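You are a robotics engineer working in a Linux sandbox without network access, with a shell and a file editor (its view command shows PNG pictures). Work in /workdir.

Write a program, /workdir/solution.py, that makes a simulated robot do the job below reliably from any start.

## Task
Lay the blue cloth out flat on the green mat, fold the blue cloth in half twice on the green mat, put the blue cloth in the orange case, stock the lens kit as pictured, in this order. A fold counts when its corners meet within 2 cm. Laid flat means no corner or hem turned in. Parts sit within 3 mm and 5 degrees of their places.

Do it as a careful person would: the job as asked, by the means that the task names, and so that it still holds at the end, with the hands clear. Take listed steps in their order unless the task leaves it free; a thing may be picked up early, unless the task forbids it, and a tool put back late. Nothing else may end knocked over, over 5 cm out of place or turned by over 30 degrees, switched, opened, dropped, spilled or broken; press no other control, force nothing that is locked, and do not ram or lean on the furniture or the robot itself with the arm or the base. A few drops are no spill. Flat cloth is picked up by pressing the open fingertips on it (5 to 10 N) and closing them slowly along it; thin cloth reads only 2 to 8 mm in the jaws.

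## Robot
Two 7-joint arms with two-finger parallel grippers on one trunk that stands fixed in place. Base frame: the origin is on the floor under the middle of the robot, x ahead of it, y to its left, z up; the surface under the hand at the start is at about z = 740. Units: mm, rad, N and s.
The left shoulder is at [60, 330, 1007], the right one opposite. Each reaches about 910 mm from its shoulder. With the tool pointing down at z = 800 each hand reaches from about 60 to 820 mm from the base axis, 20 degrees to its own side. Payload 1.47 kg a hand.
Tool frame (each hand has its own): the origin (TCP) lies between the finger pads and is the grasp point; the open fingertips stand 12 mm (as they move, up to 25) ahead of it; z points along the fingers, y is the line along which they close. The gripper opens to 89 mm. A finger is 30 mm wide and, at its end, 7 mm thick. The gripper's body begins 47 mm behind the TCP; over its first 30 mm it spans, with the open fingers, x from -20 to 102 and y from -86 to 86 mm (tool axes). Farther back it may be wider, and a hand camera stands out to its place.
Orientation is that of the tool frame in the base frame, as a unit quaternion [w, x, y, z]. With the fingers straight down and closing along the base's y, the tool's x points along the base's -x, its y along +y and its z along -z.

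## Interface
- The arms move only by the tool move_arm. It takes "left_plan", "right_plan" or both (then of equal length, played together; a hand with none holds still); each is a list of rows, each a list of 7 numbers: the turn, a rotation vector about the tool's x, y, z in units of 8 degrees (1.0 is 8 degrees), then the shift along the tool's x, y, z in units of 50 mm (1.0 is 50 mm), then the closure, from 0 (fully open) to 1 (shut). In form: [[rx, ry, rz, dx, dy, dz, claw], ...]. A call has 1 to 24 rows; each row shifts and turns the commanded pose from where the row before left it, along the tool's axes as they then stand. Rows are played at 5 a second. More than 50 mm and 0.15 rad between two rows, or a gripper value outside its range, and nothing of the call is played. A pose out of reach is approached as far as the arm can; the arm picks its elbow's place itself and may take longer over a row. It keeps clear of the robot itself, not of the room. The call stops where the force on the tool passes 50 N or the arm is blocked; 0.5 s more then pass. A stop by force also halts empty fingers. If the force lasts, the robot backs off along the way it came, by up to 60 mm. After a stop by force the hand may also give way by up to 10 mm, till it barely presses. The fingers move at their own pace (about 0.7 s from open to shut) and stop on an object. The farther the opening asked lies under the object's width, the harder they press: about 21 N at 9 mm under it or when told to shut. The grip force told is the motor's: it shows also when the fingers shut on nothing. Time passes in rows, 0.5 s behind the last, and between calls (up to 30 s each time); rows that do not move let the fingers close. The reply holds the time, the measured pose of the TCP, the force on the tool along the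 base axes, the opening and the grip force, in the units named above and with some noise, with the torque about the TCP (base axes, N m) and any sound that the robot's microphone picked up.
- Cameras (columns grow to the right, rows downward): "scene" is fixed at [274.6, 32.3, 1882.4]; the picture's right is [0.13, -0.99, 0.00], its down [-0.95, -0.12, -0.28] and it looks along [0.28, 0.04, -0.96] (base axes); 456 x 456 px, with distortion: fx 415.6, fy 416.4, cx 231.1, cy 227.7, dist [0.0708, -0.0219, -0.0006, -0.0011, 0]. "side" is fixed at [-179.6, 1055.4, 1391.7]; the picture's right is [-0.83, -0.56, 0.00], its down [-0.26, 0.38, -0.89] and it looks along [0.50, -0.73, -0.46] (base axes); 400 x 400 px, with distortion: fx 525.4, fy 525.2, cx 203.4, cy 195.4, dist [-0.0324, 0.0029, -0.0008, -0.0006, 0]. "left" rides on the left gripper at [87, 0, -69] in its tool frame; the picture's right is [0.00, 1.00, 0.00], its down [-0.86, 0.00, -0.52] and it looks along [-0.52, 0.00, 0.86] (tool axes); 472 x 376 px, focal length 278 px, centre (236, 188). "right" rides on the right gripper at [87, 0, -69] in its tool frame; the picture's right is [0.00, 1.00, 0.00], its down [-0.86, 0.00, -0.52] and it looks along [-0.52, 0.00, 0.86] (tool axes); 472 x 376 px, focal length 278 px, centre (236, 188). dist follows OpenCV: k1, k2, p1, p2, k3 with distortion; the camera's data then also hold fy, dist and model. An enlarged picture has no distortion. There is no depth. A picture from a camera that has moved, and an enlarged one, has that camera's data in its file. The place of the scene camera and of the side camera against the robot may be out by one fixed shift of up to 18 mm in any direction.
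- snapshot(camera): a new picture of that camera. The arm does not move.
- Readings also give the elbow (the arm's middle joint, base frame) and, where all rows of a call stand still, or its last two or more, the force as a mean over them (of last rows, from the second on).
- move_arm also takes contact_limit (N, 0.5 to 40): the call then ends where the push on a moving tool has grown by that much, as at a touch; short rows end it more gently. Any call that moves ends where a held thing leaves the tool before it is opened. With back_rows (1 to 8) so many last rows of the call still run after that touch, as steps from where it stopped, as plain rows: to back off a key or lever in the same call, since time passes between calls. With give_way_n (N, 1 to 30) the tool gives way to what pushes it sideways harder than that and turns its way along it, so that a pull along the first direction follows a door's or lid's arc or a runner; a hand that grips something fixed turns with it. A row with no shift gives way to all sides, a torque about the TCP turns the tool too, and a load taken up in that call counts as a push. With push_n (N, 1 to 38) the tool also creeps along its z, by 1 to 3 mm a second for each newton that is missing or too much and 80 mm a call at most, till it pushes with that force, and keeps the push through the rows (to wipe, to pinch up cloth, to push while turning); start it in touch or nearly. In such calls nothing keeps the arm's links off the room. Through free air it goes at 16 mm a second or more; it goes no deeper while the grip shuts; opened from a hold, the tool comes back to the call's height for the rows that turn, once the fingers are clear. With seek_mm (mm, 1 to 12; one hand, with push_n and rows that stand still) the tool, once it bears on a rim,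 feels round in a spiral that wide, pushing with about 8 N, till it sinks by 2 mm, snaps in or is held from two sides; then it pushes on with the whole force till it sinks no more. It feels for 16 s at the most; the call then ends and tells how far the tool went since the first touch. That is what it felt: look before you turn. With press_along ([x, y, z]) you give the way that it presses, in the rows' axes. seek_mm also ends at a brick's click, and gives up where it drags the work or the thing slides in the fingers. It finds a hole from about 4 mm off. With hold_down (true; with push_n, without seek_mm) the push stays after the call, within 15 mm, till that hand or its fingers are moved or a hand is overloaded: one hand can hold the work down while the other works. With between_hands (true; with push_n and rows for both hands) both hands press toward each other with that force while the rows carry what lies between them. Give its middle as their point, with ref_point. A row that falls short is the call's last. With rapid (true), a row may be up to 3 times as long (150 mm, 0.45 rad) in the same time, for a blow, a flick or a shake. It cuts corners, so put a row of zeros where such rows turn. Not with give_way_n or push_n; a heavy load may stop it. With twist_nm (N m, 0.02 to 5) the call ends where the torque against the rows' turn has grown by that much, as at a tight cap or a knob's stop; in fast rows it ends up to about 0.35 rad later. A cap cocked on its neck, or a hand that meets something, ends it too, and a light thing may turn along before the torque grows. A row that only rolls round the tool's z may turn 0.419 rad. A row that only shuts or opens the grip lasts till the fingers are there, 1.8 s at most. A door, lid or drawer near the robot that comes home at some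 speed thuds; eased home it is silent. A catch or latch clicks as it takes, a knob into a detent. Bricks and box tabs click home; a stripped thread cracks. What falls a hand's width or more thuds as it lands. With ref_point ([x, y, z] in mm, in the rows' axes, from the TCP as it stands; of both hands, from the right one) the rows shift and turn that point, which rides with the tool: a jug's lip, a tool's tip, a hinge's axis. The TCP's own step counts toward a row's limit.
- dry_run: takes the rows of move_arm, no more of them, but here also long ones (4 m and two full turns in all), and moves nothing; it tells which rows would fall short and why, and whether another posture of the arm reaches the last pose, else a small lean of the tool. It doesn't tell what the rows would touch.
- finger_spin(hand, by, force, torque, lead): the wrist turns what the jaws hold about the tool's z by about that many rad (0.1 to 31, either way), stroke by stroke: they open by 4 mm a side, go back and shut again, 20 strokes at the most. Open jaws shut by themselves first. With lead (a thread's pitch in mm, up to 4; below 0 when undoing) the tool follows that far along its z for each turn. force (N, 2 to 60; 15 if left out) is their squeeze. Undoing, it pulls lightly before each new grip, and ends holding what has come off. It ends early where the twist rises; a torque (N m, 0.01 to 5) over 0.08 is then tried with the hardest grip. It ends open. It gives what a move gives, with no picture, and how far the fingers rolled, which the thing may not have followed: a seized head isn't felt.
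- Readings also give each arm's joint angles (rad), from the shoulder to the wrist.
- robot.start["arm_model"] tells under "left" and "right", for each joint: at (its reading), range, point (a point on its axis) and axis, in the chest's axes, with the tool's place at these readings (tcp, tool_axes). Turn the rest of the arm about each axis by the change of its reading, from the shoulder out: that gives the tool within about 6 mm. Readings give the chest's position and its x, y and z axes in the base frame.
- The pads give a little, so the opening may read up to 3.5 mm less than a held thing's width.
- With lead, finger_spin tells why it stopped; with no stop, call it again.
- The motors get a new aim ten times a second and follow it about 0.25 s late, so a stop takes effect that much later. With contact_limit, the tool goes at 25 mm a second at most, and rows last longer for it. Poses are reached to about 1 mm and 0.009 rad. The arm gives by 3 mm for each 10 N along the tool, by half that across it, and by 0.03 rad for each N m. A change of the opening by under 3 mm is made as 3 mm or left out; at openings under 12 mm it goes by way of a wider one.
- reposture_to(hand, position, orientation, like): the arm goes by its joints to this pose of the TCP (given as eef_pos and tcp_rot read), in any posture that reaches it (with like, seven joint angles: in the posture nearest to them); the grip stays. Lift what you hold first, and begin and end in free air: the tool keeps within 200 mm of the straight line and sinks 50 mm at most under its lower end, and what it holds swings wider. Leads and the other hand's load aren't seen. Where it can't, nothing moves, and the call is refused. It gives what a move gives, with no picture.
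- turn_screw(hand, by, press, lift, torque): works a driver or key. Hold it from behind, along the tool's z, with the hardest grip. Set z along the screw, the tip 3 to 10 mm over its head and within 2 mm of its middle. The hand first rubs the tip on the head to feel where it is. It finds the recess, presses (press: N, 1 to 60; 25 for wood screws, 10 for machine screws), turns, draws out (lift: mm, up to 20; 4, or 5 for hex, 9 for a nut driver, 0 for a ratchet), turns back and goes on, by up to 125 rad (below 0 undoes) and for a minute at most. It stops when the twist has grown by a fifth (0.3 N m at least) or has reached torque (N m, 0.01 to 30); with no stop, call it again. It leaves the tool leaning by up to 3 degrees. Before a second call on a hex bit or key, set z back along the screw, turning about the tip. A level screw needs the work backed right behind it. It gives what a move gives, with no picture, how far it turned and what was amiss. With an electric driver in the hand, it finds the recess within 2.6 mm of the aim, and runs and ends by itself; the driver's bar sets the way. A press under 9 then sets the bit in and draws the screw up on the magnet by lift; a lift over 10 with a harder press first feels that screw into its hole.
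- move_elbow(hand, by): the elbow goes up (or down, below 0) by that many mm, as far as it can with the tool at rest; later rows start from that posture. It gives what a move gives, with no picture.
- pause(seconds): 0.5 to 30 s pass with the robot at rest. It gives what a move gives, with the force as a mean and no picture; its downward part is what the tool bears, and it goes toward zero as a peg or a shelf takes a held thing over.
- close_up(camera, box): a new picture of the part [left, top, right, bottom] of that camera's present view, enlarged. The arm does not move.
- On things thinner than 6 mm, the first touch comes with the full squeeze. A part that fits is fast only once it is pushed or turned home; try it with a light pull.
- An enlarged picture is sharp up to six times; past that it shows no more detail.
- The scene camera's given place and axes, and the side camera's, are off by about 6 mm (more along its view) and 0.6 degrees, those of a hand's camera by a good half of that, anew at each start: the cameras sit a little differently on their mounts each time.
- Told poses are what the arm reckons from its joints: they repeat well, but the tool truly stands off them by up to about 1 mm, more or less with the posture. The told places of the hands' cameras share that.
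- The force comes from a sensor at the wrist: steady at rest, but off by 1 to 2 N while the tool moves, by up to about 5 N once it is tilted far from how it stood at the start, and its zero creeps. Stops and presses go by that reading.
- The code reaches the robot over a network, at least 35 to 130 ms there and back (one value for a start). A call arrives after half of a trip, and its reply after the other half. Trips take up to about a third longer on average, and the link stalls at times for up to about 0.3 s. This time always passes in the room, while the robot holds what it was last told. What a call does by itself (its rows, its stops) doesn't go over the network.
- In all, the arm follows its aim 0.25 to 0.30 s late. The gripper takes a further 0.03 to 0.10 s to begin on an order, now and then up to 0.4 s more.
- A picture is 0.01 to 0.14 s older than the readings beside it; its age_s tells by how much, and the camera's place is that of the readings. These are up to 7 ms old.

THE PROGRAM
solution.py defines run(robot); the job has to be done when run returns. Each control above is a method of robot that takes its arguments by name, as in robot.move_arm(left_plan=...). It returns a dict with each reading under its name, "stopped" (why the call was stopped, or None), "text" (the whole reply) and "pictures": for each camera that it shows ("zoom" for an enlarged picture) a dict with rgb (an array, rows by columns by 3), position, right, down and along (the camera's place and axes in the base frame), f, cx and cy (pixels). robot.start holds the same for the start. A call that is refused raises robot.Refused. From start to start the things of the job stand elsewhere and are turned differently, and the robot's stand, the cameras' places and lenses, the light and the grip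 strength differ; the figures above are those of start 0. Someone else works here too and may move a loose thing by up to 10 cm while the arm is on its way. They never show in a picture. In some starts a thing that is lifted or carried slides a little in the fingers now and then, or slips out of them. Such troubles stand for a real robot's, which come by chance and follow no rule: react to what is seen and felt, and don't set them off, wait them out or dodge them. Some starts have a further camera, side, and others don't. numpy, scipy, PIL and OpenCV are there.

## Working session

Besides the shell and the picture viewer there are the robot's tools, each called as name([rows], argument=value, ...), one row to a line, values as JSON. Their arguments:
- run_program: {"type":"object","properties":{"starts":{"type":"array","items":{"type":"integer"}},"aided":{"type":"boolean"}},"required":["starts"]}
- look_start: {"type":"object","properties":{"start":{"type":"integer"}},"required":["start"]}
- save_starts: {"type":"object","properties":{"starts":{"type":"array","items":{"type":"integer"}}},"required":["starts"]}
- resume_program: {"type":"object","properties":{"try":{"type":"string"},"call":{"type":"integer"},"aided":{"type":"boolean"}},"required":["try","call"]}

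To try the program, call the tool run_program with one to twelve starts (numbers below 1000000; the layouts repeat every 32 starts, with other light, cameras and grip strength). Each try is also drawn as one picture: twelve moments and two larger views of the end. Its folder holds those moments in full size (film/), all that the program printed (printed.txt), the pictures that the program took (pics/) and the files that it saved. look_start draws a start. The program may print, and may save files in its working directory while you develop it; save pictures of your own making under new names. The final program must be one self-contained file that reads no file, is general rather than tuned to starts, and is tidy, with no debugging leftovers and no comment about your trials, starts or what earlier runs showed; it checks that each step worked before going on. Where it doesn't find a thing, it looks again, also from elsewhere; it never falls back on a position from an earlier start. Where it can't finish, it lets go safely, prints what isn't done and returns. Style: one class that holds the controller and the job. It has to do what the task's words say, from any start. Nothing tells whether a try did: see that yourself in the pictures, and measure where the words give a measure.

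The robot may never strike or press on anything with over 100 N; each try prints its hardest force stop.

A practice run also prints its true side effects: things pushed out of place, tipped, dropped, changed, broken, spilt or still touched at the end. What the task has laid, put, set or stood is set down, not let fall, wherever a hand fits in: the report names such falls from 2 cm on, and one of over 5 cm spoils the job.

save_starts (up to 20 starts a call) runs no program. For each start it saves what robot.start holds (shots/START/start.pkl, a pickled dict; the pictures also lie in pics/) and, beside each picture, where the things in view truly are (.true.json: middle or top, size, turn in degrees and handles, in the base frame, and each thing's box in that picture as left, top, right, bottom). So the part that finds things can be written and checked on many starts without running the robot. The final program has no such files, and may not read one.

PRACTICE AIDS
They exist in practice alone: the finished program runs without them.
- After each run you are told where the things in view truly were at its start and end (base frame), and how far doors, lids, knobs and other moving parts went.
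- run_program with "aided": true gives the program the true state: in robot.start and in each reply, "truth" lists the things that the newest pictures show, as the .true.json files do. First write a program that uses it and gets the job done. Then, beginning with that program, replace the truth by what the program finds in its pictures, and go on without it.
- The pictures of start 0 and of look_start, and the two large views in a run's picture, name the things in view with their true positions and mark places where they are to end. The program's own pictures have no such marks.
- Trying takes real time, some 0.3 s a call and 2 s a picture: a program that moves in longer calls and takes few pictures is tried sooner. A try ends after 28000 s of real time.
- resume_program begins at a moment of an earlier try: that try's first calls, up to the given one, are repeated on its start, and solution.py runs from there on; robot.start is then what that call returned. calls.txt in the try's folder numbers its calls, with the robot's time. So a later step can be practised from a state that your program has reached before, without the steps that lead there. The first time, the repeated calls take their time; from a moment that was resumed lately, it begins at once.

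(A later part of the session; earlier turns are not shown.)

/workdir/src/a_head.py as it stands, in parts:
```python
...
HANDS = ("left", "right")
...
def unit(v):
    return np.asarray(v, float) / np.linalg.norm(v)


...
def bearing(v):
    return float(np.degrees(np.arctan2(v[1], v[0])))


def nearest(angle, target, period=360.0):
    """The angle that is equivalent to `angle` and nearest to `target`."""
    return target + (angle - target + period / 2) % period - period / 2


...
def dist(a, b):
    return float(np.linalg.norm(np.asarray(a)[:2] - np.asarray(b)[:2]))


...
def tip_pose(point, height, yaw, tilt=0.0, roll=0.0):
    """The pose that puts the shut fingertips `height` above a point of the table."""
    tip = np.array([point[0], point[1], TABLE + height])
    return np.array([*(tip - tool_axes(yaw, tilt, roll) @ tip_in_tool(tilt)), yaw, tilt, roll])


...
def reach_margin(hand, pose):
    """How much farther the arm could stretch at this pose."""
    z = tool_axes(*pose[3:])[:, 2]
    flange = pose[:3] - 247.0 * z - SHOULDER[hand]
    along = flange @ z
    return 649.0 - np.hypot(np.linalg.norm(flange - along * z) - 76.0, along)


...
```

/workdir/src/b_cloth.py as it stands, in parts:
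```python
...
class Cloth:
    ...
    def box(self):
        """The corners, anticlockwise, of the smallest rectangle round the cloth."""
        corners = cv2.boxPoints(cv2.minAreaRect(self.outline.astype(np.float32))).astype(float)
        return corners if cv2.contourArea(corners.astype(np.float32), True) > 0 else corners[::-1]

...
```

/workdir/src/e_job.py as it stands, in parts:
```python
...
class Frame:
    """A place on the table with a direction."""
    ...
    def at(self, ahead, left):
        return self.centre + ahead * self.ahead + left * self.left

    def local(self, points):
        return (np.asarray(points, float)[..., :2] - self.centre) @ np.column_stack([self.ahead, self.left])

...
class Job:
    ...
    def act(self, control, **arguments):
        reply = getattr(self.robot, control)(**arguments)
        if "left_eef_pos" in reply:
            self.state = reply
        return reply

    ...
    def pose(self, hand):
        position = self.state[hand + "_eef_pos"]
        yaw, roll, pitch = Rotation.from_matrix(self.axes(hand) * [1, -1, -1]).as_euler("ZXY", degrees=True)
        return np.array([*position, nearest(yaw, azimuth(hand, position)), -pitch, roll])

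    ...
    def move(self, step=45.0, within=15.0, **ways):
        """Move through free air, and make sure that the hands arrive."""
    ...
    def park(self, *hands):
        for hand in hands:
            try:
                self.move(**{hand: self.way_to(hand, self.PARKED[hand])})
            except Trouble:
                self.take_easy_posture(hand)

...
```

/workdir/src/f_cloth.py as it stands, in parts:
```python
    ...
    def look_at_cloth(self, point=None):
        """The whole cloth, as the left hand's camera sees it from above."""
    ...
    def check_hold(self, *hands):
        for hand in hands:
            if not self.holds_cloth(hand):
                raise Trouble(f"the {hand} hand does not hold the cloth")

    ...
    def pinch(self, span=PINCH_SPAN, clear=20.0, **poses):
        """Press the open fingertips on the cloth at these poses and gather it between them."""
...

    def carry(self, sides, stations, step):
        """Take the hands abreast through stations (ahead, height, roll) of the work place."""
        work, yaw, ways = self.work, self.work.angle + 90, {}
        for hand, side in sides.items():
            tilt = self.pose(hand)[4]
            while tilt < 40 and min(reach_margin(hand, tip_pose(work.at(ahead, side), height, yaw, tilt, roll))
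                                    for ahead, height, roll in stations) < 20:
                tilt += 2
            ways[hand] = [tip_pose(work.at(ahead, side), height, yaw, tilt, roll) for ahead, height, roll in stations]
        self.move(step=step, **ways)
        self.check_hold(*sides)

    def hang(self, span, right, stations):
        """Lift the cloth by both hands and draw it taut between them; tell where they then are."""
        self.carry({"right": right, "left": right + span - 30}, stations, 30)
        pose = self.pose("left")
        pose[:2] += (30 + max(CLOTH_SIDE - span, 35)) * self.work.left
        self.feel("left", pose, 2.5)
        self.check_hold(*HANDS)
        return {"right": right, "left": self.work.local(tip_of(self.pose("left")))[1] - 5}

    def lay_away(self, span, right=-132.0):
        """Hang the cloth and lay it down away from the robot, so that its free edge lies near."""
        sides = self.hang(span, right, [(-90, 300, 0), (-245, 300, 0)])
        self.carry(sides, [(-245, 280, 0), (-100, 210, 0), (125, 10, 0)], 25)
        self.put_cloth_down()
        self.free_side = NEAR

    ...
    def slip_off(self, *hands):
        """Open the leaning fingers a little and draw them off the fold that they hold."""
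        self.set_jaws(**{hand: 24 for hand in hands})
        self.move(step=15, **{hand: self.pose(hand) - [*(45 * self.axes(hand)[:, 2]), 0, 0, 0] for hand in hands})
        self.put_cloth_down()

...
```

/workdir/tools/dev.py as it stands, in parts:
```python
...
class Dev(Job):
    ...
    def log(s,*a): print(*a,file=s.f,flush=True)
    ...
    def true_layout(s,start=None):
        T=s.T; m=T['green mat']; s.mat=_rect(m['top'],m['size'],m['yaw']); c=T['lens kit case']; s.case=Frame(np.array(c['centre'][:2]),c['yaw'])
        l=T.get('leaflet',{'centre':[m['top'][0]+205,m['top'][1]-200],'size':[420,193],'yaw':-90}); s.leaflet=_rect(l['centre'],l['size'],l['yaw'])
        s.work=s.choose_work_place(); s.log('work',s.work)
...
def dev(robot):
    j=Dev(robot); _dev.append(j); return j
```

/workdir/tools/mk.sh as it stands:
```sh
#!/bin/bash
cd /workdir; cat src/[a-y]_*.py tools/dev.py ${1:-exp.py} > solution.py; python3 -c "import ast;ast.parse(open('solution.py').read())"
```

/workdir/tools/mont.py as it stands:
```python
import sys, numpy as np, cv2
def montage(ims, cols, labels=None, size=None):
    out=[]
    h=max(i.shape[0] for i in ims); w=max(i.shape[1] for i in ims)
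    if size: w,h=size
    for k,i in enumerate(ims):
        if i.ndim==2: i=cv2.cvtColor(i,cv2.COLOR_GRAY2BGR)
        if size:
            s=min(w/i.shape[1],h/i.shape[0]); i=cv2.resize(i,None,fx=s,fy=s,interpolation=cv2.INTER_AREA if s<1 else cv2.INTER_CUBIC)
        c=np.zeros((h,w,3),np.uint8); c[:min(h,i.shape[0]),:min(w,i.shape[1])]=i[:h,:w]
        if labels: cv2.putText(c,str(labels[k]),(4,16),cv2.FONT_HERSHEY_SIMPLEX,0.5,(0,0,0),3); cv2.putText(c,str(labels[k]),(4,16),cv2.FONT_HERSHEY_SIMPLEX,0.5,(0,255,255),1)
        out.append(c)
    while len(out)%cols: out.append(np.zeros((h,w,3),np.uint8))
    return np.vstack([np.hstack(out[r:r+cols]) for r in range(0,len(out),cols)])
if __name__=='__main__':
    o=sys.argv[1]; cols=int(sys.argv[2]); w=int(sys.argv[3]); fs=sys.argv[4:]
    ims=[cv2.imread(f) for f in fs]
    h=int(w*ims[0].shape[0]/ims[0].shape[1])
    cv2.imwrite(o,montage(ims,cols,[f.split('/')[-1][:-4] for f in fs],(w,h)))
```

View /workdir/view/a.png

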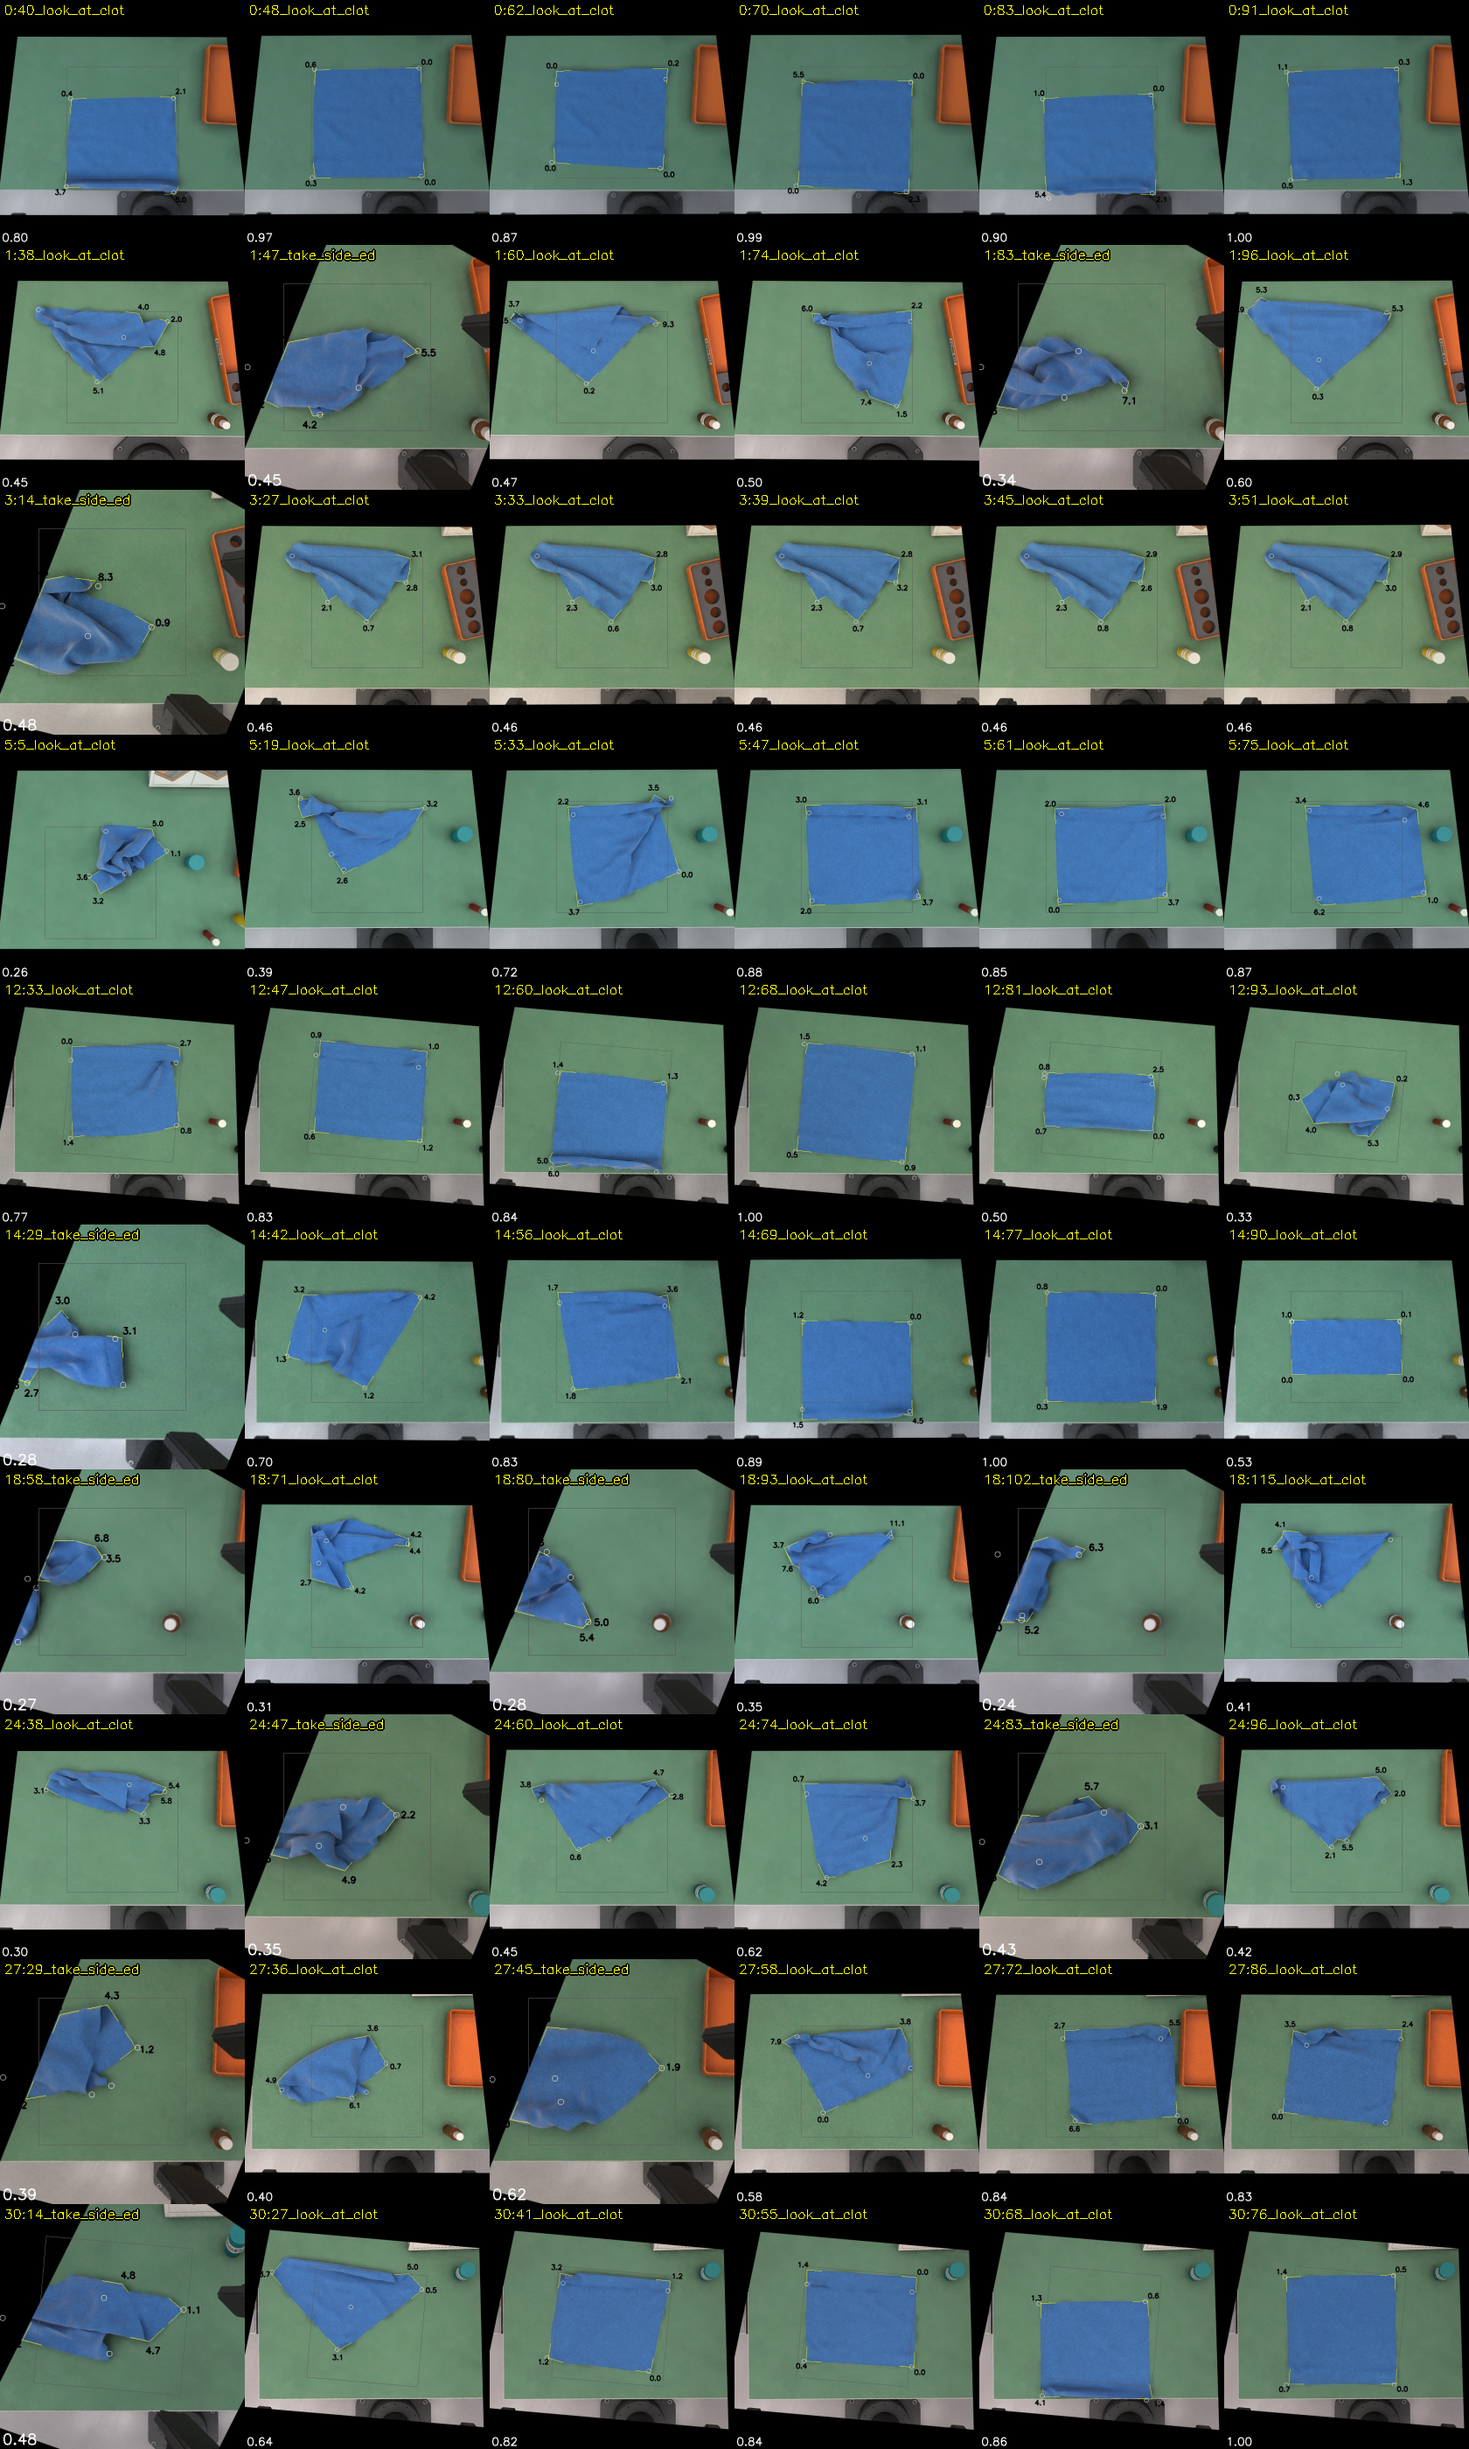

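```bash
cd /workdir && head -3 runs/018_start14/log.txt && python3 - <<'P'
import re
s=open('src/f_cloth.py').read()
old=s[s.index("    def carry(self, sides"):s.index("    def hang(self")]
new='''    def carry(self, frame, sides, stations, step):
        """Take the hands abreast through stations (ahead, height, roll) of a place."""
        yaw, ways = frame.angle + 90, {}
        for hand, side in sides.items():
            tilt = self.pose(hand)[4]
            while tilt < 40 and min(reach_margin(hand, tip_pose(frame.at(ahead, side), height, yaw, tilt, roll))
                                    for ahead, height, roll in stations) < 20:
                tilt += 2
            ways[hand] = [tip_pose(frame.at(ahead, side), height, yaw, tilt, roll) for ahead, height, roll in stations]
        self.move(step=step, **ways)
        self.check_hold(*sides)

'''
s=s.replace(old,new)
s=s.replace('self.carry({"right"','self.carry(self.work, {"right"').replace('self.carry(sides,','self.carry(self.work, sides,')
open('src/f_cloth.py','w').write(s)
P
cat > exp.py <<'P'
def gaps(j):
    C=np.array(j.T['blue cloth']['own_corners']); return sorted(int(np.linalg.norm(C[a]-C[b])) for a in range(4) for b in range(a))
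def sides(cl): b=cl.box(); return np.round([dist(b[0],b[1]),dist(b[1],b[2])]).tolist()
def fold(j,cloth,frame,target,tilts,inset=22):
    corners = cloth.outline[np.argmax(frame.local(cloth.outline) @ [[-1, 1, 1, -1], [-1, -1, 1, 1]], 0)]
    right, left = corners[:2].mean(0), corners[2:].mean(0)
    along = unit(left - right)
    here=Frame((right+left)/2, nearest(bearing(along)-90,frame.angle))
    half=dist(right,left)/2-inset
    sd={"right":-half,"left":half}
    j.park('left')
    j.pinch(**{h:tip_pose(here.at(0,sd[h]),0,here.angle+90,tilts[h]) for h in HANDS})
    j.carry(here,sd,[(0,150,0)],20)
    j.act('snapshot',camera='side')
    n=int(abs(target.angle-here.angle)/15)+1
    for k in range(1,n+1):
        a=k/n; f=Frame(here.centre*(1-a)+target.at(80,0)*a, here.angle*(1-a)+target.angle*a)
        j.carry(f,sd,[(0,150,-20*a)],20)
    j.carry(target, sd, [(80, 130, -25), (30, 105, -30), (-60, 18, -35)], 15)
    j.act('snapshot',camera='side')
    j.slip_off(*HANDS)
def run(robot):
    j=dev(robot); j.act('snapshot',camera='scene'); j.true_layout(); out=[]
    cloth=j.look_at_cloth()
    try:
        fold(j,cloth,j.work,Frame(j.work.centre,45),{'left':0,'right':0})
        cloth=j.look_at_cloth(); out.append(('F1',j.n,gaps(j)[:2],sides(cloth)))
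        fold(j,cloth,Frame(cloth.centre,-45),Frame(j.work.centre,0),{'left':-10,'right':30})
        cloth=j.look_at_cloth(); out.append(('F2',j.n,gaps(j),sides(cloth)))
    except Exception as e: out.append(repr(e))
    print(out,'%.0f'%(_time.time()-j.t0))
P
tools/mk.sh; ls runs/018_start14/pics | head; ls shots/14/pics
```

```text
1 t4 take_easy_posture L[400, 480, 295, 20, 0, 0] F[0, 0, 0] w88.8 
2 t7 take_easy_posture R[380, -330, 295, 20, 0, 0] F[0, 0, 0] w88.8 
3 snapshot [[585, 70, 742], [581, -25, 741], [645, -141, 741], [726, 49, 741]] 0.26 812.0
000_left.json
000_left.png
000_right.json
000_right.png
000_scene.json
000_scene.png
000_side.json
000_side.png
004_scene.json
004_scene.png
000_left.json
000_left.png
000_left.true.json
000_right.json
000_right.png
000_right.true.json
000_scene.json
000_scene.png
000_scene.true.json
000_side.json
000_side.png
000_side.true.json
```

resume_program(try="018_start14", call=77, aided=true)

```text
start 14: the program ran to its end; ended at 300 s after 42 calls; force stops 0; side effects: none; picture: runs/019_start14/film.png
truly, at the start (base frame, mm): blue cloth middle [627.0, -12.0, 762.0], its own corners [[585.0, 70.0, 742.0], [581.0, -25.0, 741.0], [645.0, -141.0, 741.0], [726.0, 49.0, 741.0]], 26% lying open; green mat top [675.0, -195.0, 740.0], turned 90.0 degrees; orange case top [654.0, -460.0, 744.0], turned 82.0 degrees; lens kit case middle [649.0, -498.0, 754.0], turned -98.0 degrees; lens fluid bottle middle [440.0, -330.0, 778.0], turned 69.0 degrees; swab tube middle [527.0, -308.0, 781.0], turned -157.0 degrees; tissue pot middle [486.0, -400.0, 763.0], turned -135.0 degrees; pen torch middle [471.0, -605.0, 772.0], turned -140.0 degrees; pocket microscope middle [428.0, -512.0, 764.0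], turned 123.0 degrees
truly, at the end (base frame, mm): blue cloth middle [566.0, -12.0, 744.0], its own corners [[618.0, 70.0, 741.0], [621.0, 66.0, 742.0], [659.0, 29.0, 741.0], [658.0, 31.0, 741.0]], 29% lying open; green mat top [675.0, -195.0, 740.0], turned 90.0 degrees; orange case top [654.0, -460.0, 744.0], turned 82.0 degrees; lens kit case middle [649.0, -498.0, 754.0], turned -98.0 degrees; lens fluid bottle middle [440.0, -330.0, 778.0], turned 69.0 degrees; swab tube middle [527.0, -308.0, 781.0], turned -157.0 degrees; tissue pot middle [486.0, -400.0, 763.0], turned -135.0 degrees; pen torch middle [471.0, -605.0, 772.0], turned -140.0 degrees; pocket microscope middle [428.0, -512.0, 764.0], turned 123.0 degrees
[('F1', 23, [1, 3], [300.0, 149.0]), ('F2', 42, [2, 5, 50, 53, 55, 57], [177.0, 161.0])] 170
```

```bash
cd /workdir && cat runs/019_start14/log.txt | cut -c1-170 | tail -24; python3 - <<'P'
import sys,glob; sys.path.insert(0,'tools')
from mont import *
fs=sorted(glob.glob('runs/019_start14/pics/*.png'))
fs=[f for f in fs if ('side' in f or 'zoom' in f) and not f.split('/')[-1].startswith('000')]
print(fs)
cv2.imwrite('view/a.png',montage([cv2.imread(f) for f in fs],4,[f.split('/')[-1] for f in fs],(400,400)))
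P
```

```text
19 t247 move<slip_off L[418, 16, 55, 135, 0, -35] F[-2, 1, 0] w24.0 R[591, -158, 55, 135, 0, -35] F[0, 0, 0] w24.0 
20 t248 move<put_cloth_down<slip_off L[419, 16, 131, 135, 0, -35] F[-2, 1, 0] w88.8 R[591, -158, 130, 135, 0, -35] F[0, 0, 0] w88.8 
21 t252 move<park<put_cloth_down R[380, -330, 295, 20, 0, 0] F[0, 0, 0] w88.8 
22 t257 move<look_down<look_at_cloth L[500, -10, 459, 0, 19, 0] F[-1, 0, 0] w88.8 
23 close_up [[509, 143, 742], [716, -63, 741], [714, -66, 741], [510, 142, 741]] 0.52 747.0
24 t261 move<park L[398, 480, 294, 20, 0, 0] F[0, 0, 0] w88.8 
25 t265 move<touch_down<pinch L[598, 23, 18, 46, -10, 0] F[0, 0, 0] w49.9 R[528, -49, 20, 46, 30, 0] F[0, 0, 0] w49.9 
26 t266 feel<touch_down<pinch L[598, 23, 1, 46, -10, 0] F[0, -1, 1] w49.9 stopped in row 4 (left hand): the force on the tool changed by as much as was asked; the command
27 t268 feel<touch_down<pinch R[529, -49, 1, 46, 30, 0] F[0, 0, 0] w49.9 stopped in row 4 (right hand): the force on the tool changed by as much as was asked; the command
28 t278 pinch L[599, 21, 3, 46, -10, 0] F[0, -2, 7] w7.7 R[532, -49, 3, 46, 30, -1] F[1, -2, 8] w7.7 
29 t279 move<pinch L[598, 22, 20, 46, -10, 0] F[0, -1, 0] w2.4 R[529, -48, 20, 46, 30, 0] F[0, 0, 0] w2.4 
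30 t281 move<carry L[598, 23, 150, 46, -10, 0] F[0, -1, 0] w2.4 R[528, -49, 150, 46, 30, 0] F[1, 2, 0] w2.4 
31 snapshot [[593, 66, 772], [640, 21, 777], [626, 29, 765], [588, 27, 743]] 0.08 907.0
32 t283 move<carry L[615, 32, 150, 60, -10, -7] F[0, -2, 0] w2.4 R[566, -55, 150, 60, 30, -6] F[0, 1, 0] w2.4 
33 t284 move<carry L[631, 37, 150, 75, -10, -14] F[-1, -2, 0] w2.4 R[605, -59, 151, 75, 30, -14] F[0, 1, 0] w2.4 
34 t285 move<carry L[645, 40, 150, 90, -10, -20] F[-1, -2, 0] w2.4 R[645, -60, 149, 90, 30, -20] F[0, 1, 0] w2.4 
35 t289 move<carry L[504, 40, 17, 90, -10, -35] F[-1, -1, 0] w1.9 R[504, -61, 18, 90, 30, -35] F[0, 1, 0] w2.4 
36 snapshot [[618, 70, 741], [621, 66, 742], [659, 29, 741], [657, 31, 741]] 0.27 772.0
37 t290 set_jaws<slip_off L[505, 40, 17, 90, -10, -35] F[-2, 0, 0] w24.0 R[504, -60, 18, 90, 30, -35] F[0, 0, 0] w24.5 
38 t292 move<slip_off L[479, 48, 53, 90, -10, -35] F[-1, 0, 0] w24.0 R[482, -83, 50, 90, 30, -35] F[0, 0, 0] w24.5 
39 t293 move<put_cloth_down<slip_off L[480, 48, 130, 90, -10, -35] F[-2, 0, 0] w88.8 R[482, -83, 130, 90, 30, -35] F[0, 0, 0] w88.8 
40 t297 move<park<put_cloth_down R[380, -330, 296, 20, 0, 0] F[-1, 0, 0] w88.8 
41 t300 move<look_down<look_at_cloth L[502, -11, 459, 0, 19, 0] F[-1, 0, 0] w88.8 
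42 close_up [[618, 70, 741], [621, 66, 742], [659, 29, 741], [658, 31, 741]] 0.29 769.0
['runs/019_start14/pics/104_zoom.png', 'runs/019_start14/pics/107_zoom.png', 'runs/019_start14/pics/117_side.png', 'runs/019_start14/pics/123_side.png', 'runs/019_start14/pics/130_zoom.png', 'runs/019_start14/pics/140_side.png', 'runs/019_start14/pics/145_side.png', 'runs/019_start14/pics/152_zoom.png']
```

View /workdir/view/a.png

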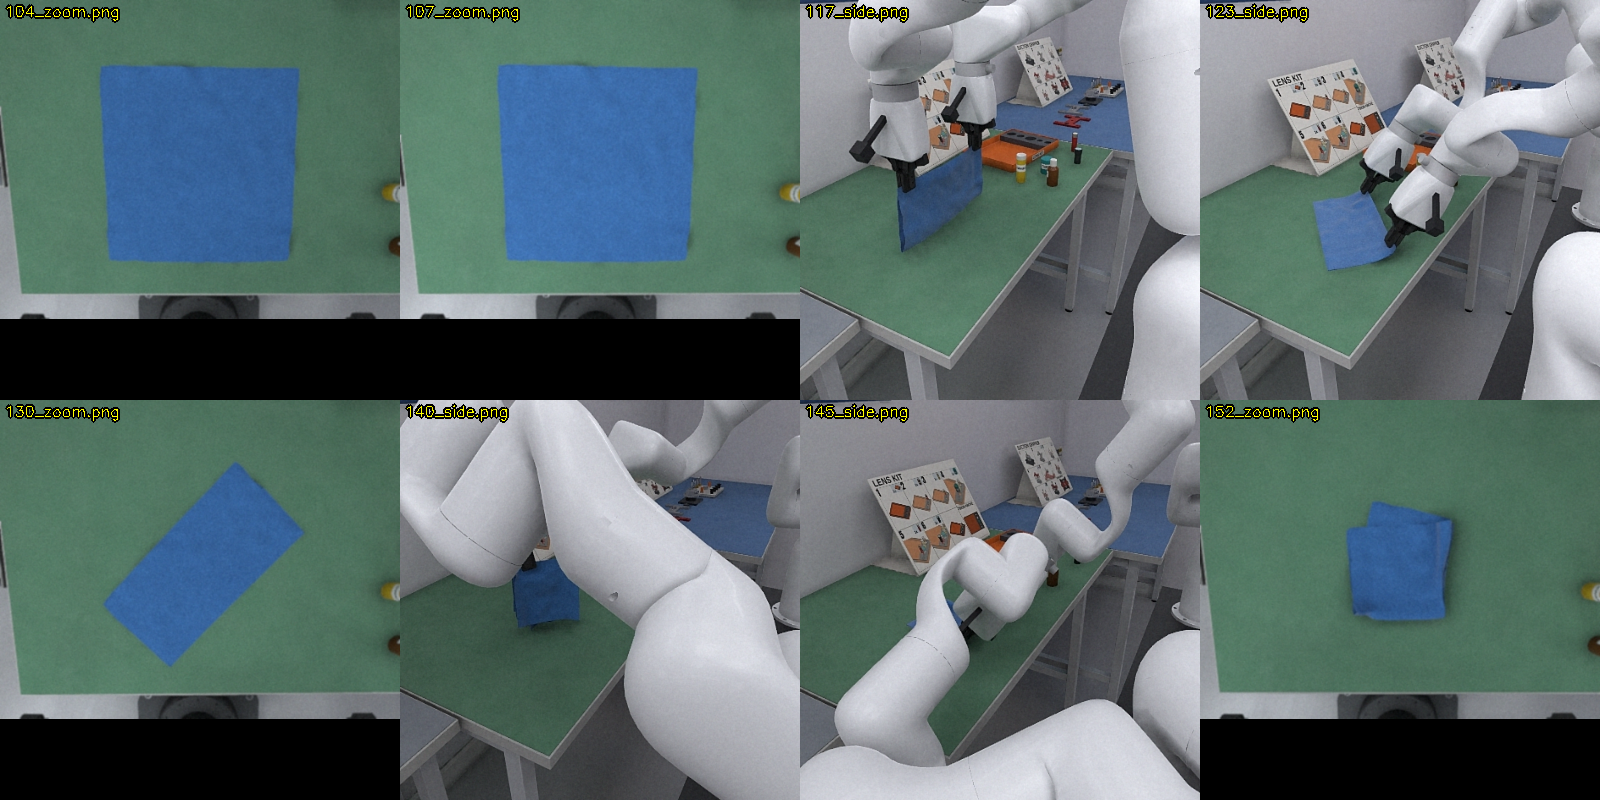

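```bash
cd /workdir && sed -n 98,104p runs/019_start14/calls.txt | cut -c1-150; cat > exp.py <<'P'
def gaps(j):
    C=np.array(j.T['blue cloth']['own_corners']); return sorted(int(np.linalg.norm(C[a]-C[b])) for a in range(4) for b in range(a))
def sides(cl): b=cl.box(); return np.round([dist(b[0],b[1]),dist(b[1],b[2])]).tolist()
def fold(j,cloth,frame,target,tilts,inset=22,span=50):
    corners = cloth.outline[np.argmax(frame.local(cloth.outline) @ [[-1, 1, 1, -1], [-1, -1, 1, 1]], 0)]
    right, left = corners[:2].mean(0), corners[2:].mean(0)
    along = unit(left - right)
    here=Frame((right+left)/2, nearest(bearing(along)-90,frame.angle))
    half=dist(right,left)/2-inset
    sd={"right":-half,"left":half}
    j.park('left')
    j.pinch(span=span,**{h:tip_pose(here.at(0,sd[h]),0,here.angle+90,tilts[h]) for h in HANDS})
    j.act('close_up',camera='left',box=[136,150,336,330]); j.act('close_up',camera='right',box=[136,150,336,330])
    j.carry(here,sd,[(0,150,0)],20)
    j.act('snapshot',camera='left'); j.act('snapshot',camera='right')
    n=int(abs(target.angle-here.angle)/15)+1
    for k in range(1,n+1):
        a=k/n; f=Frame(here.centre*(1-a)+target.at(80,0)*a, here.angle*(1-a)+target.angle*a)
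        j.carry(f,sd,[(0,150,-20*a)],20)
    j.carry(target, sd, [(80, 130, -25), (30, 105, -30), (-60, 18, -35)], 15)
    j.slip_off(*HANDS)
def run(robot):
    j=dev(robot); j.act('snapshot',camera='scene'); j.true_layout(); out=[]
    cloth=j.look_at_cloth()
    try:
        fold(j,cloth,Frame(cloth.centre,-45),Frame(j.work.centre,0),{'left':0,'right':30},span=80)
        cloth=j.look_at_cloth(); out.append(('F2',j.n,gaps(j),sides(cloth)))
    except Exception as e: out.append(repr(e))
    print(out,'%.0f'%(_time.time()-j.t0))
P
tools/mk.sh
cat > tools/pm.sh <<'E'
#!/bin/bash
# pm.sh cols width regex [last n]: montage of the last pictures of the last run folder
cd /workdir; python3 - "$@" <<'P'
import sys,glob,re; sys.path.insert(0,'tools')
from mont import *
d=sorted(glob.glob('runs/*'))[-1]
cols,w,pat=int(sys.argv[1]),int(sys.argv[2]),sys.argv[3]; n=int(sys.argv[4]) if len(sys.argv)>4 else 99
fs=[f for f in sorted(glob.glob(d+'/pics/*.png')) if re.search(pat,f.split('/')[-1]) and not f.split('/')[-1].startswith('000')][-n:]
cv2.imwrite('view/a.png',montage([cv2.imread(f) for f in fs],cols,[f.split('/')[-1] for f in fs],(w,int(w*.8))))
P
E
chmod +x tools/pm.sh
```

```text
98 252.2 s move_arm
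99 256.9 s move_arm
100 257.0 s close_up
101 260.6 s move_arm
102 264.9 s move_arm
103 266.5 s move_arm
104 268.3 s move_arm
```

resume_program(try="019_start14", call=100, aided=true)

```text
start 14: the program ran to its end; ended at 283 s after 9 calls; force stops 0; side effects: none; picture: runs/020_start14/film.png
truly, at the start (base frame, mm): blue cloth middle [627.0, -12.0, 762.0], its own corners [[585.0, 70.0, 742.0], [581.0, -25.0, 741.0], [645.0, -141.0, 741.0], [726.0, 49.0, 741.0]], 26% lying open; green mat top [675.0, -195.0, 740.0], turned 90.0 degrees; orange case top [654.0, -460.0, 744.0], turned 82.0 degrees; lens kit case middle [649.0, -498.0, 754.0], turned -98.0 degrees; lens fluid bottle middle [440.0, -330.0, 778.0], turned 69.0 degrees; swab tube middle [527.0, -308.0, 781.0], turned -157.0 degrees; tissue pot middle [486.0, -400.0, 763.0], turned -135.0 degrees; pen torch middle [471.0, -605.0, 772.0], turned -140.0 degrees; pocket microscope middle [428.0, -512.0, 764.0], turned 123.0 degrees
truly, at the end (base frame, mm): blue cloth middle [565.0, -10.0, 741.0], its own corners [[511.0, 143.0, 741.0], [716.0, -63.0, 741.0], [714.0, -66.0, 741.0], [510.0, 142.0, 741.0]], 52% lying open; green mat top [675.0, -195.0, 740.0], turned 90.0 degrees; orange case top [654.0, -460.0, 744.0], turned 82.0 degrees; lens kit case middle [649.0, -498.0, 754.0], turned -98.0 degrees; lens fluid bottle middle [440.0, -330.0, 778.0], turned 69.0 degrees; swab tube middle [527.0, -308.0, 781.0], turned -157.0 degrees; tissue pot middle [486.0, -400.0, 763.0], turned -135.0 degrees; pen torch middle [471.0, -605.0, 772.0], turned -140.0 degrees; pocket microscope middle [428.0, -512.0, 764.0], turned 123.0 degrees; burnt lens middle [735.0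, 440.0, 755.0], turned 90.0 degrees; lens coaster middle [735.0, 440.0, 743.0], turned -90.0 degrees
["Trouble('the left hand does not hold the cloth')"] 45
```

```bash
cd /workdir && cat runs/020_start14/log.txt | cut -c1-150 | sed -n 5,18p; tools/pm.sh 3 420 'zoom|left|right' 5
```

```text
4 t262 move<park L[397, 479, 294, 21, 0, 0] F[0, 0, 0] w88.8 
5 t266 move<touch_down<pinch L[598, 24, 20, 46, -1, 0] F[3, 3, 0] w79.9 R[528, -50, 20, 46, 31, 0] F[-3, -3, 0] w79.9 
6 t267 feel<touch_down<pinch L[598, 23, 19, 46, -1, 0] F[2, 1, 0] w79.9 stopped in row 2 (left hand): the force on the tool changed by as much as was 
7 t268 feel<touch_down<pinch R[527, -50, 20, 46, 31, 0] F[-1, 0, 0] w79.9 stopped in row 1 (right hand): the force on the tool changed by as much as w
8 t282 pinch L[603, 27, 3, 46, -2, 0] F[6, 5, 7] w0.0 R[535, -44, 4, 46, 32, 0] F[-6, -5, 3] w0.0 
9 t283 move<pinch L[602, 29, 20, 46, -2, 0] F[6, 5, 1] w0.0 R[535, -43, 22, 46, 32, 0] F[-6, -5, -2] w0.0 
```

View /workdir/view/a.png

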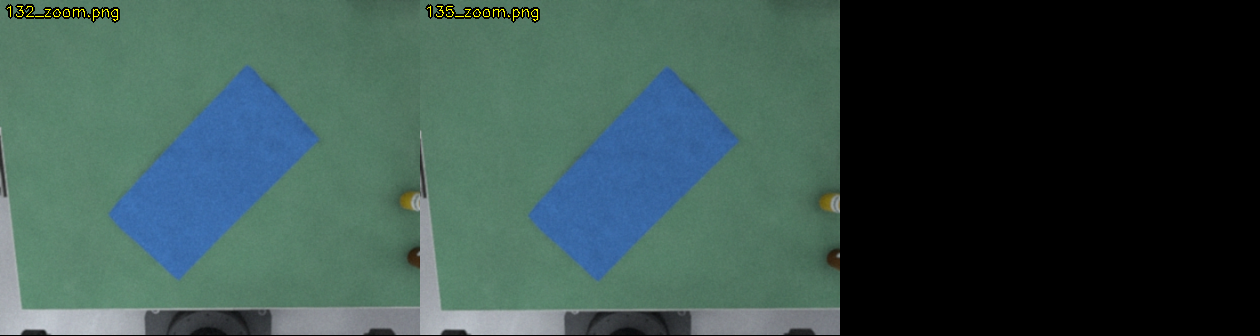

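```bash
cd /workdir && sed -i "s/{'left':0,'right':30},span=80/{'left':-12,'right':32},span=80/" exp.py && tools/mk.sh
```

```text
(no output)
```

resume_program(try="019_start14", call=100, aided=true)

```text
start 14: the program ran to its end; ended at 298 s after 24 calls; force stops 0; side effects: none; picture: runs/021_start14/film.png
truly, at the start (base frame, mm): blue cloth middle [627.0, -12.0, 762.0], its own corners [[585.0, 70.0, 742.0], [581.0, -25.0, 741.0], [645.0, -141.0, 741.0], [726.0, 49.0, 741.0]], 26% lying open; green mat top [675.0, -195.0, 740.0], turned 90.0 degrees; orange case top [654.0, -460.0, 744.0], turned 82.0 degrees; lens kit case middle [649.0, -498.0, 754.0], turned -98.0 degrees; lens fluid bottle middle [440.0, -330.0, 778.0], turned 69.0 degrees; swab tube middle [527.0, -308.0, 781.0], turned -157.0 degrees; tissue pot middle [486.0, -400.0, 763.0], turned -135.0 degrees; pen torch middle [471.0, -605.0, 772.0], turned -140.0 degrees; pocket microscope middle [428.0, -512.0, 764.0], turned 123.0 degrees
truly, at the end (base frame, mm): blue cloth middle [544.0, -9.0, 747.0], its own corners [[570.0, 74.0, 742.0], [618.0, 60.0, 741.0], [649.0, 35.0, 741.0], [612.0, 47.0, 741.0]], 28% lying open; green mat top [675.0, -195.0, 740.0], turned 90.0 degrees; orange case top [654.0, -460.0, 744.0], turned 82.0 degrees; lens kit case middle [649.0, -498.0, 754.0], turned -98.0 degrees; lens fluid bottle middle [440.0, -330.0, 778.0], turned 69.0 degrees; swab tube middle [527.0, -308.0, 781.0], turned -157.0 degrees; tissue pot middle [486.0, -400.0, 763.0], turned -135.0 degrees; pen torch middle [471.0, -605.0, 772.0], turned -140.0 degrees; pocket microscope middle [428.0, -512.0, 764.0], turned 123.0 degrees
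[('F2', 24, [14, 38, 39, 49, 50, 88], [182.0, 161.0])] 119
```

```bash
cd /workdir && cat runs/021_start14/log.txt | cut -c1-150 | sed -n 8,14p; tools/pm.sh 3 420 'zoom|left|right' 5
```

```text
7 t270 feel<touch_down<pinch R[529, -48, -5, 46, 32, 0] F[0, 0, 1] w79.9 stopped in row 4 (right hand): the force on the tool changed by as much as wa
8 t276 pinch L[600, 22, 3, 46, -12, 0] F[-1, 0, 8] w2.9 R[530, -50, 3, 46, 32, -1] F[2, 0, 8] w2.9 
9 t277 move<pinch L[599, 22, 21, 46, -12, 0] F[0, -1, 1] w2.9 R[528, -50, 20, 46, 32, 0] F[1, 1, 0] w2.4 
10 close_up [[559, 111, 741], [691, -43, 742], [701, -75, 741], [534, 117, 744]] 0.41 794.0
11 close_up [[559, 111, 741], [691, -43, 742], [701, -74, 741], [534, 117, 744]] 0.41 793.0
12 t279 move<carry L[598, 22, 150, 46, -12, 0] F[0, -1, 0] w2.9 R[529, -50, 150, 46, 32, 0] F[0, 1, 0] w2.4 
13 snapshot [[611, 58, 802], [623, 20, 775], [606, 7, 746], [592, 45, 771]] 0.1 922.0
```

View /workdir/view/a.png

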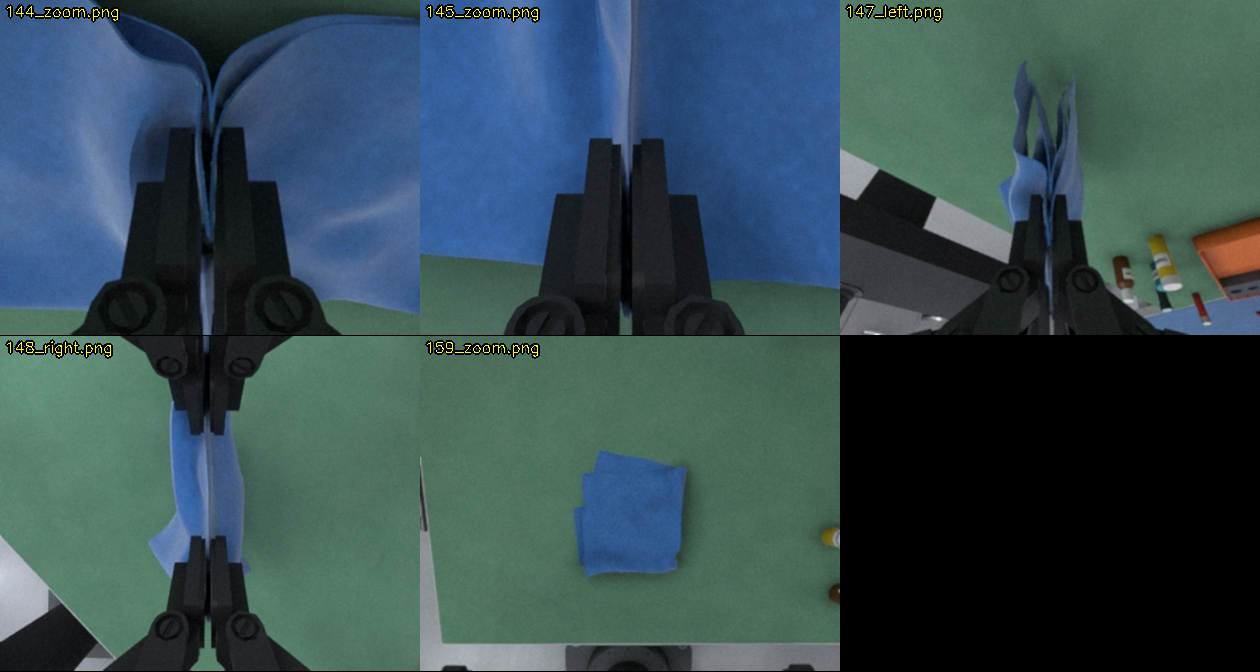

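```bash
cd /workdir && cat > exp.py <<'P'
def gaps(j):
    C=np.array(j.T['blue cloth']['own_corners']); return sorted(int(np.linalg.norm(C[a]-C[b])) for a in range(4) for b in range(a))
def sides(cl): b=cl.box(); return np.round([dist(b[0],b[1]),dist(b[1],b[2])]).tolist()
def fold(j,cloth,frame,target,tilts,inset=(22,22),span=50,off=0,pics=False):
    corners = cloth.outline[np.argmax(frame.local(cloth.outline) @ [[-1, 1, 1, -1], [-1, -1, 1, 1]], 0)]
    right, left = corners[:2].mean(0), corners[2:].mean(0)
    along = unit(left - right)
    here=Frame((right+left)/2, nearest(bearing(along)-90,frame.angle)); here.centre=here.at(off,0)
    loc=here.local(cloth.outline); s=loc[np.abs(loc[:,0])<25,1]
    sd={"right":np.median(s[s<0])+inset[0],"left":np.median(s[s>0])-inset[1]}; j.log(sd,dist(right,left)/2)
    j.park('left')
    j.pinch(span=span,**{h:tip_pose(here.at(0,sd[h]),0,here.angle+90,tilts[h]) for h in HANDS})
    if pics: j.act('close_up',camera='left',box=[136,150,336,330])
    j.carry(here,sd,[(0,150,0)],20)
    if pics: j.act('snapshot',camera='left')
    n=int(abs(target.angle-here.angle)/15)+1
    for k in range(1,n+1):
        a=k/n; f=Frame(here.centre*(1-a)+target.at(80,0)*a, here.angle*(1-a)+target.angle*a)
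        j.carry(f,sd,[(0,150,-20*a)],20)
    j.carry(target, sd, [(80, 130, -25), (30, 105, -30), (-60, 18, -35)], 15)
    j.slip_off(*HANDS)
def run(robot):
    j=dev(robot); j.act('snapshot',camera='scene'); j.true_layout(); out=[]
    cloth=j.look_at_cloth()
    try:
        fold(j,cloth,j.work,Frame(j.work.centre,45),{'left':0,'right':0},off=6)
        cloth=j.look_at_cloth(); out.append(('F1',j.n,gaps(j)[:2],sides(cloth)))
        fold(j,cloth,Frame(cloth.centre,-45),Frame(j.work.centre,0),{'left':-15,'right':30},inset=(12,5),pics=True)
        cloth=j.look_at_cloth(); out.append(('F2',j.n,gaps(j),sides(cloth)))
    except Exception as e: out.append(repr(e))
    print(out,'%.0f'%(_time.time()-j.t0))
P
tools/mk.sh
```

```text
(no output)
```

resume_program(try="018_start14", call=77, aided=true)

```text
start 14: the program ran to its end; ended at 302 s after 41 calls; force stops 0; side effects: none; picture: runs/022_start14/film.png
truly, at the start (base frame, mm): blue cloth middle [627.0, -12.0, 762.0], its own corners [[585.0, 70.0, 742.0], [581.0, -25.0, 741.0], [645.0, -141.0, 741.0], [726.0, 49.0, 741.0]], 26% lying open; green mat top [675.0, -195.0, 740.0], turned 90.0 degrees; orange case top [654.0, -460.0, 744.0], turned 82.0 degrees; lens kit case middle [649.0, -498.0, 754.0], turned -98.0 degrees; lens fluid bottle middle [440.0, -330.0, 778.0], turned 69.0 degrees; swab tube middle [527.0, -308.0, 781.0], turned -157.0 degrees; tissue pot middle [486.0, -400.0, 763.0], turned -135.0 degrees; pen torch middle [471.0, -605.0, 772.0], turned -140.0 degrees; pocket microscope middle [428.0, -512.0, 764.0], turned 123.0 degrees
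truly, at the end (base frame, mm): blue cloth middle [558.0, -14.0, 744.0], its own corners [[626.0, 38.0, 741.0], [606.0, 60.0, 744.0], [633.0, 56.0, 741.0], [630.0, 59.0, 741.0]], 26% lying open; green mat top [675.0, -195.0, 740.0], turned 90.0 degrees; orange case top [654.0, -460.0, 744.0], turned 82.0 degrees; lens kit case middle [649.0, -498.0, 754.0], turned -98.0 degrees; lens fluid bottle middle [440.0, -330.0, 778.0], turned 69.0 degrees; swab tube middle [527.0, -308.0, 781.0], turned -157.0 degrees; tissue pot middle [486.0, -400.0, 763.0], turned -135.0 degrees; pen torch middle [471.0, -605.0, 772.0], turned -140.0 degrees; pocket microscope middle [428.0, -512.0, 764.0], turned 123.0 degrees
[('F1', 21, [13, 35], [308.0, 161.0]), ('F2', 41, [4, 19, 21, 24, 27, 29], [158.0, 154.0])] 195
```

```bash
cd /workdir && cat runs/022_start14/log.txt | cut -c1-150 | sed -n '24,36p'; tools/pm.sh 4 420 'zoom|left|right' 4
```

```text
{'right': np.float64(-57.04472925843322), 'left': np.float64(74.86838603326646)} 74.64406928105676
22 t262 move<park L[400, 481, 296, 20, 0, 0] F[0, 0, 0] w88.8 
23 t266 move<touch_down<pinch L[626, 38, 19, 42, -15, 0] F[1, 0, 0] w49.9 R[528, -52, 19, 42, 30, 0] F[0, 0, 0] w49.9 
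24 t268 feel<touch_down<pinch L[626, 38, 2, 42, -15, 0] F[0, 0, 1] w49.9 stopped in row 4 (left hand): the force on the tool changed by as much as was
25 t270 feel<touch_down<pinch R[527, -52, 2, 42, 30, 0] F[0, 0, 0] w49.9 stopped in row 3 (right hand): the force on the tool changed by as much as wa
26 t278 pinch L[626, 38, 3, 42, -15, 0] F[0, 1, 7] w6.0 R[532, -50, 3, 42, 30, 0] F[0, 0, 8] w6.7 
27 t280 move<pinch L[625, 38, 21, 42, -15, 0] F[0, -1, 0] w2.9 R[529, -51, 20, 42, 30, 0] F[0, 0, 0] w2.4 
28 close_up [[502, 119, 741], [688, -34, 742], [703, -53, 741], [541, 130, 744]] 0.45 784.0
29 t282 move<carry L[625, 38, 150, 42, -15, 0] F[1, 0, 0] w2.9 R[527, -50, 150, 42, 30, 0] F[0, 1, -1] w2.4 
30 snapshot [[585, 36, 750], [627, 14, 784], [620, 22, 755], [608, 42, 755]] 0.09 911.0
31 t283 move<carry L[632, 48, 150, 54, -15, -5] F[0, -1, 0] w2.4 R[555, -58, 151, 54, 30, -5] F[0, 0, 0] w2.4 
32 t284 move<carry L[638, 57, 149, 66, -15, -10] F[0, -1, 0] w2.4 R[584, -64, 149, 66, 30, -10] F[-1, 0, 0] w2.4 
33 t285 move<carry L[642, 64, 150, 78, -15, -15] F[0, -1, 0] w2.4 R[615, -67, 151, 78, 30, -15] F[0, 0, 0] w2.4 
```

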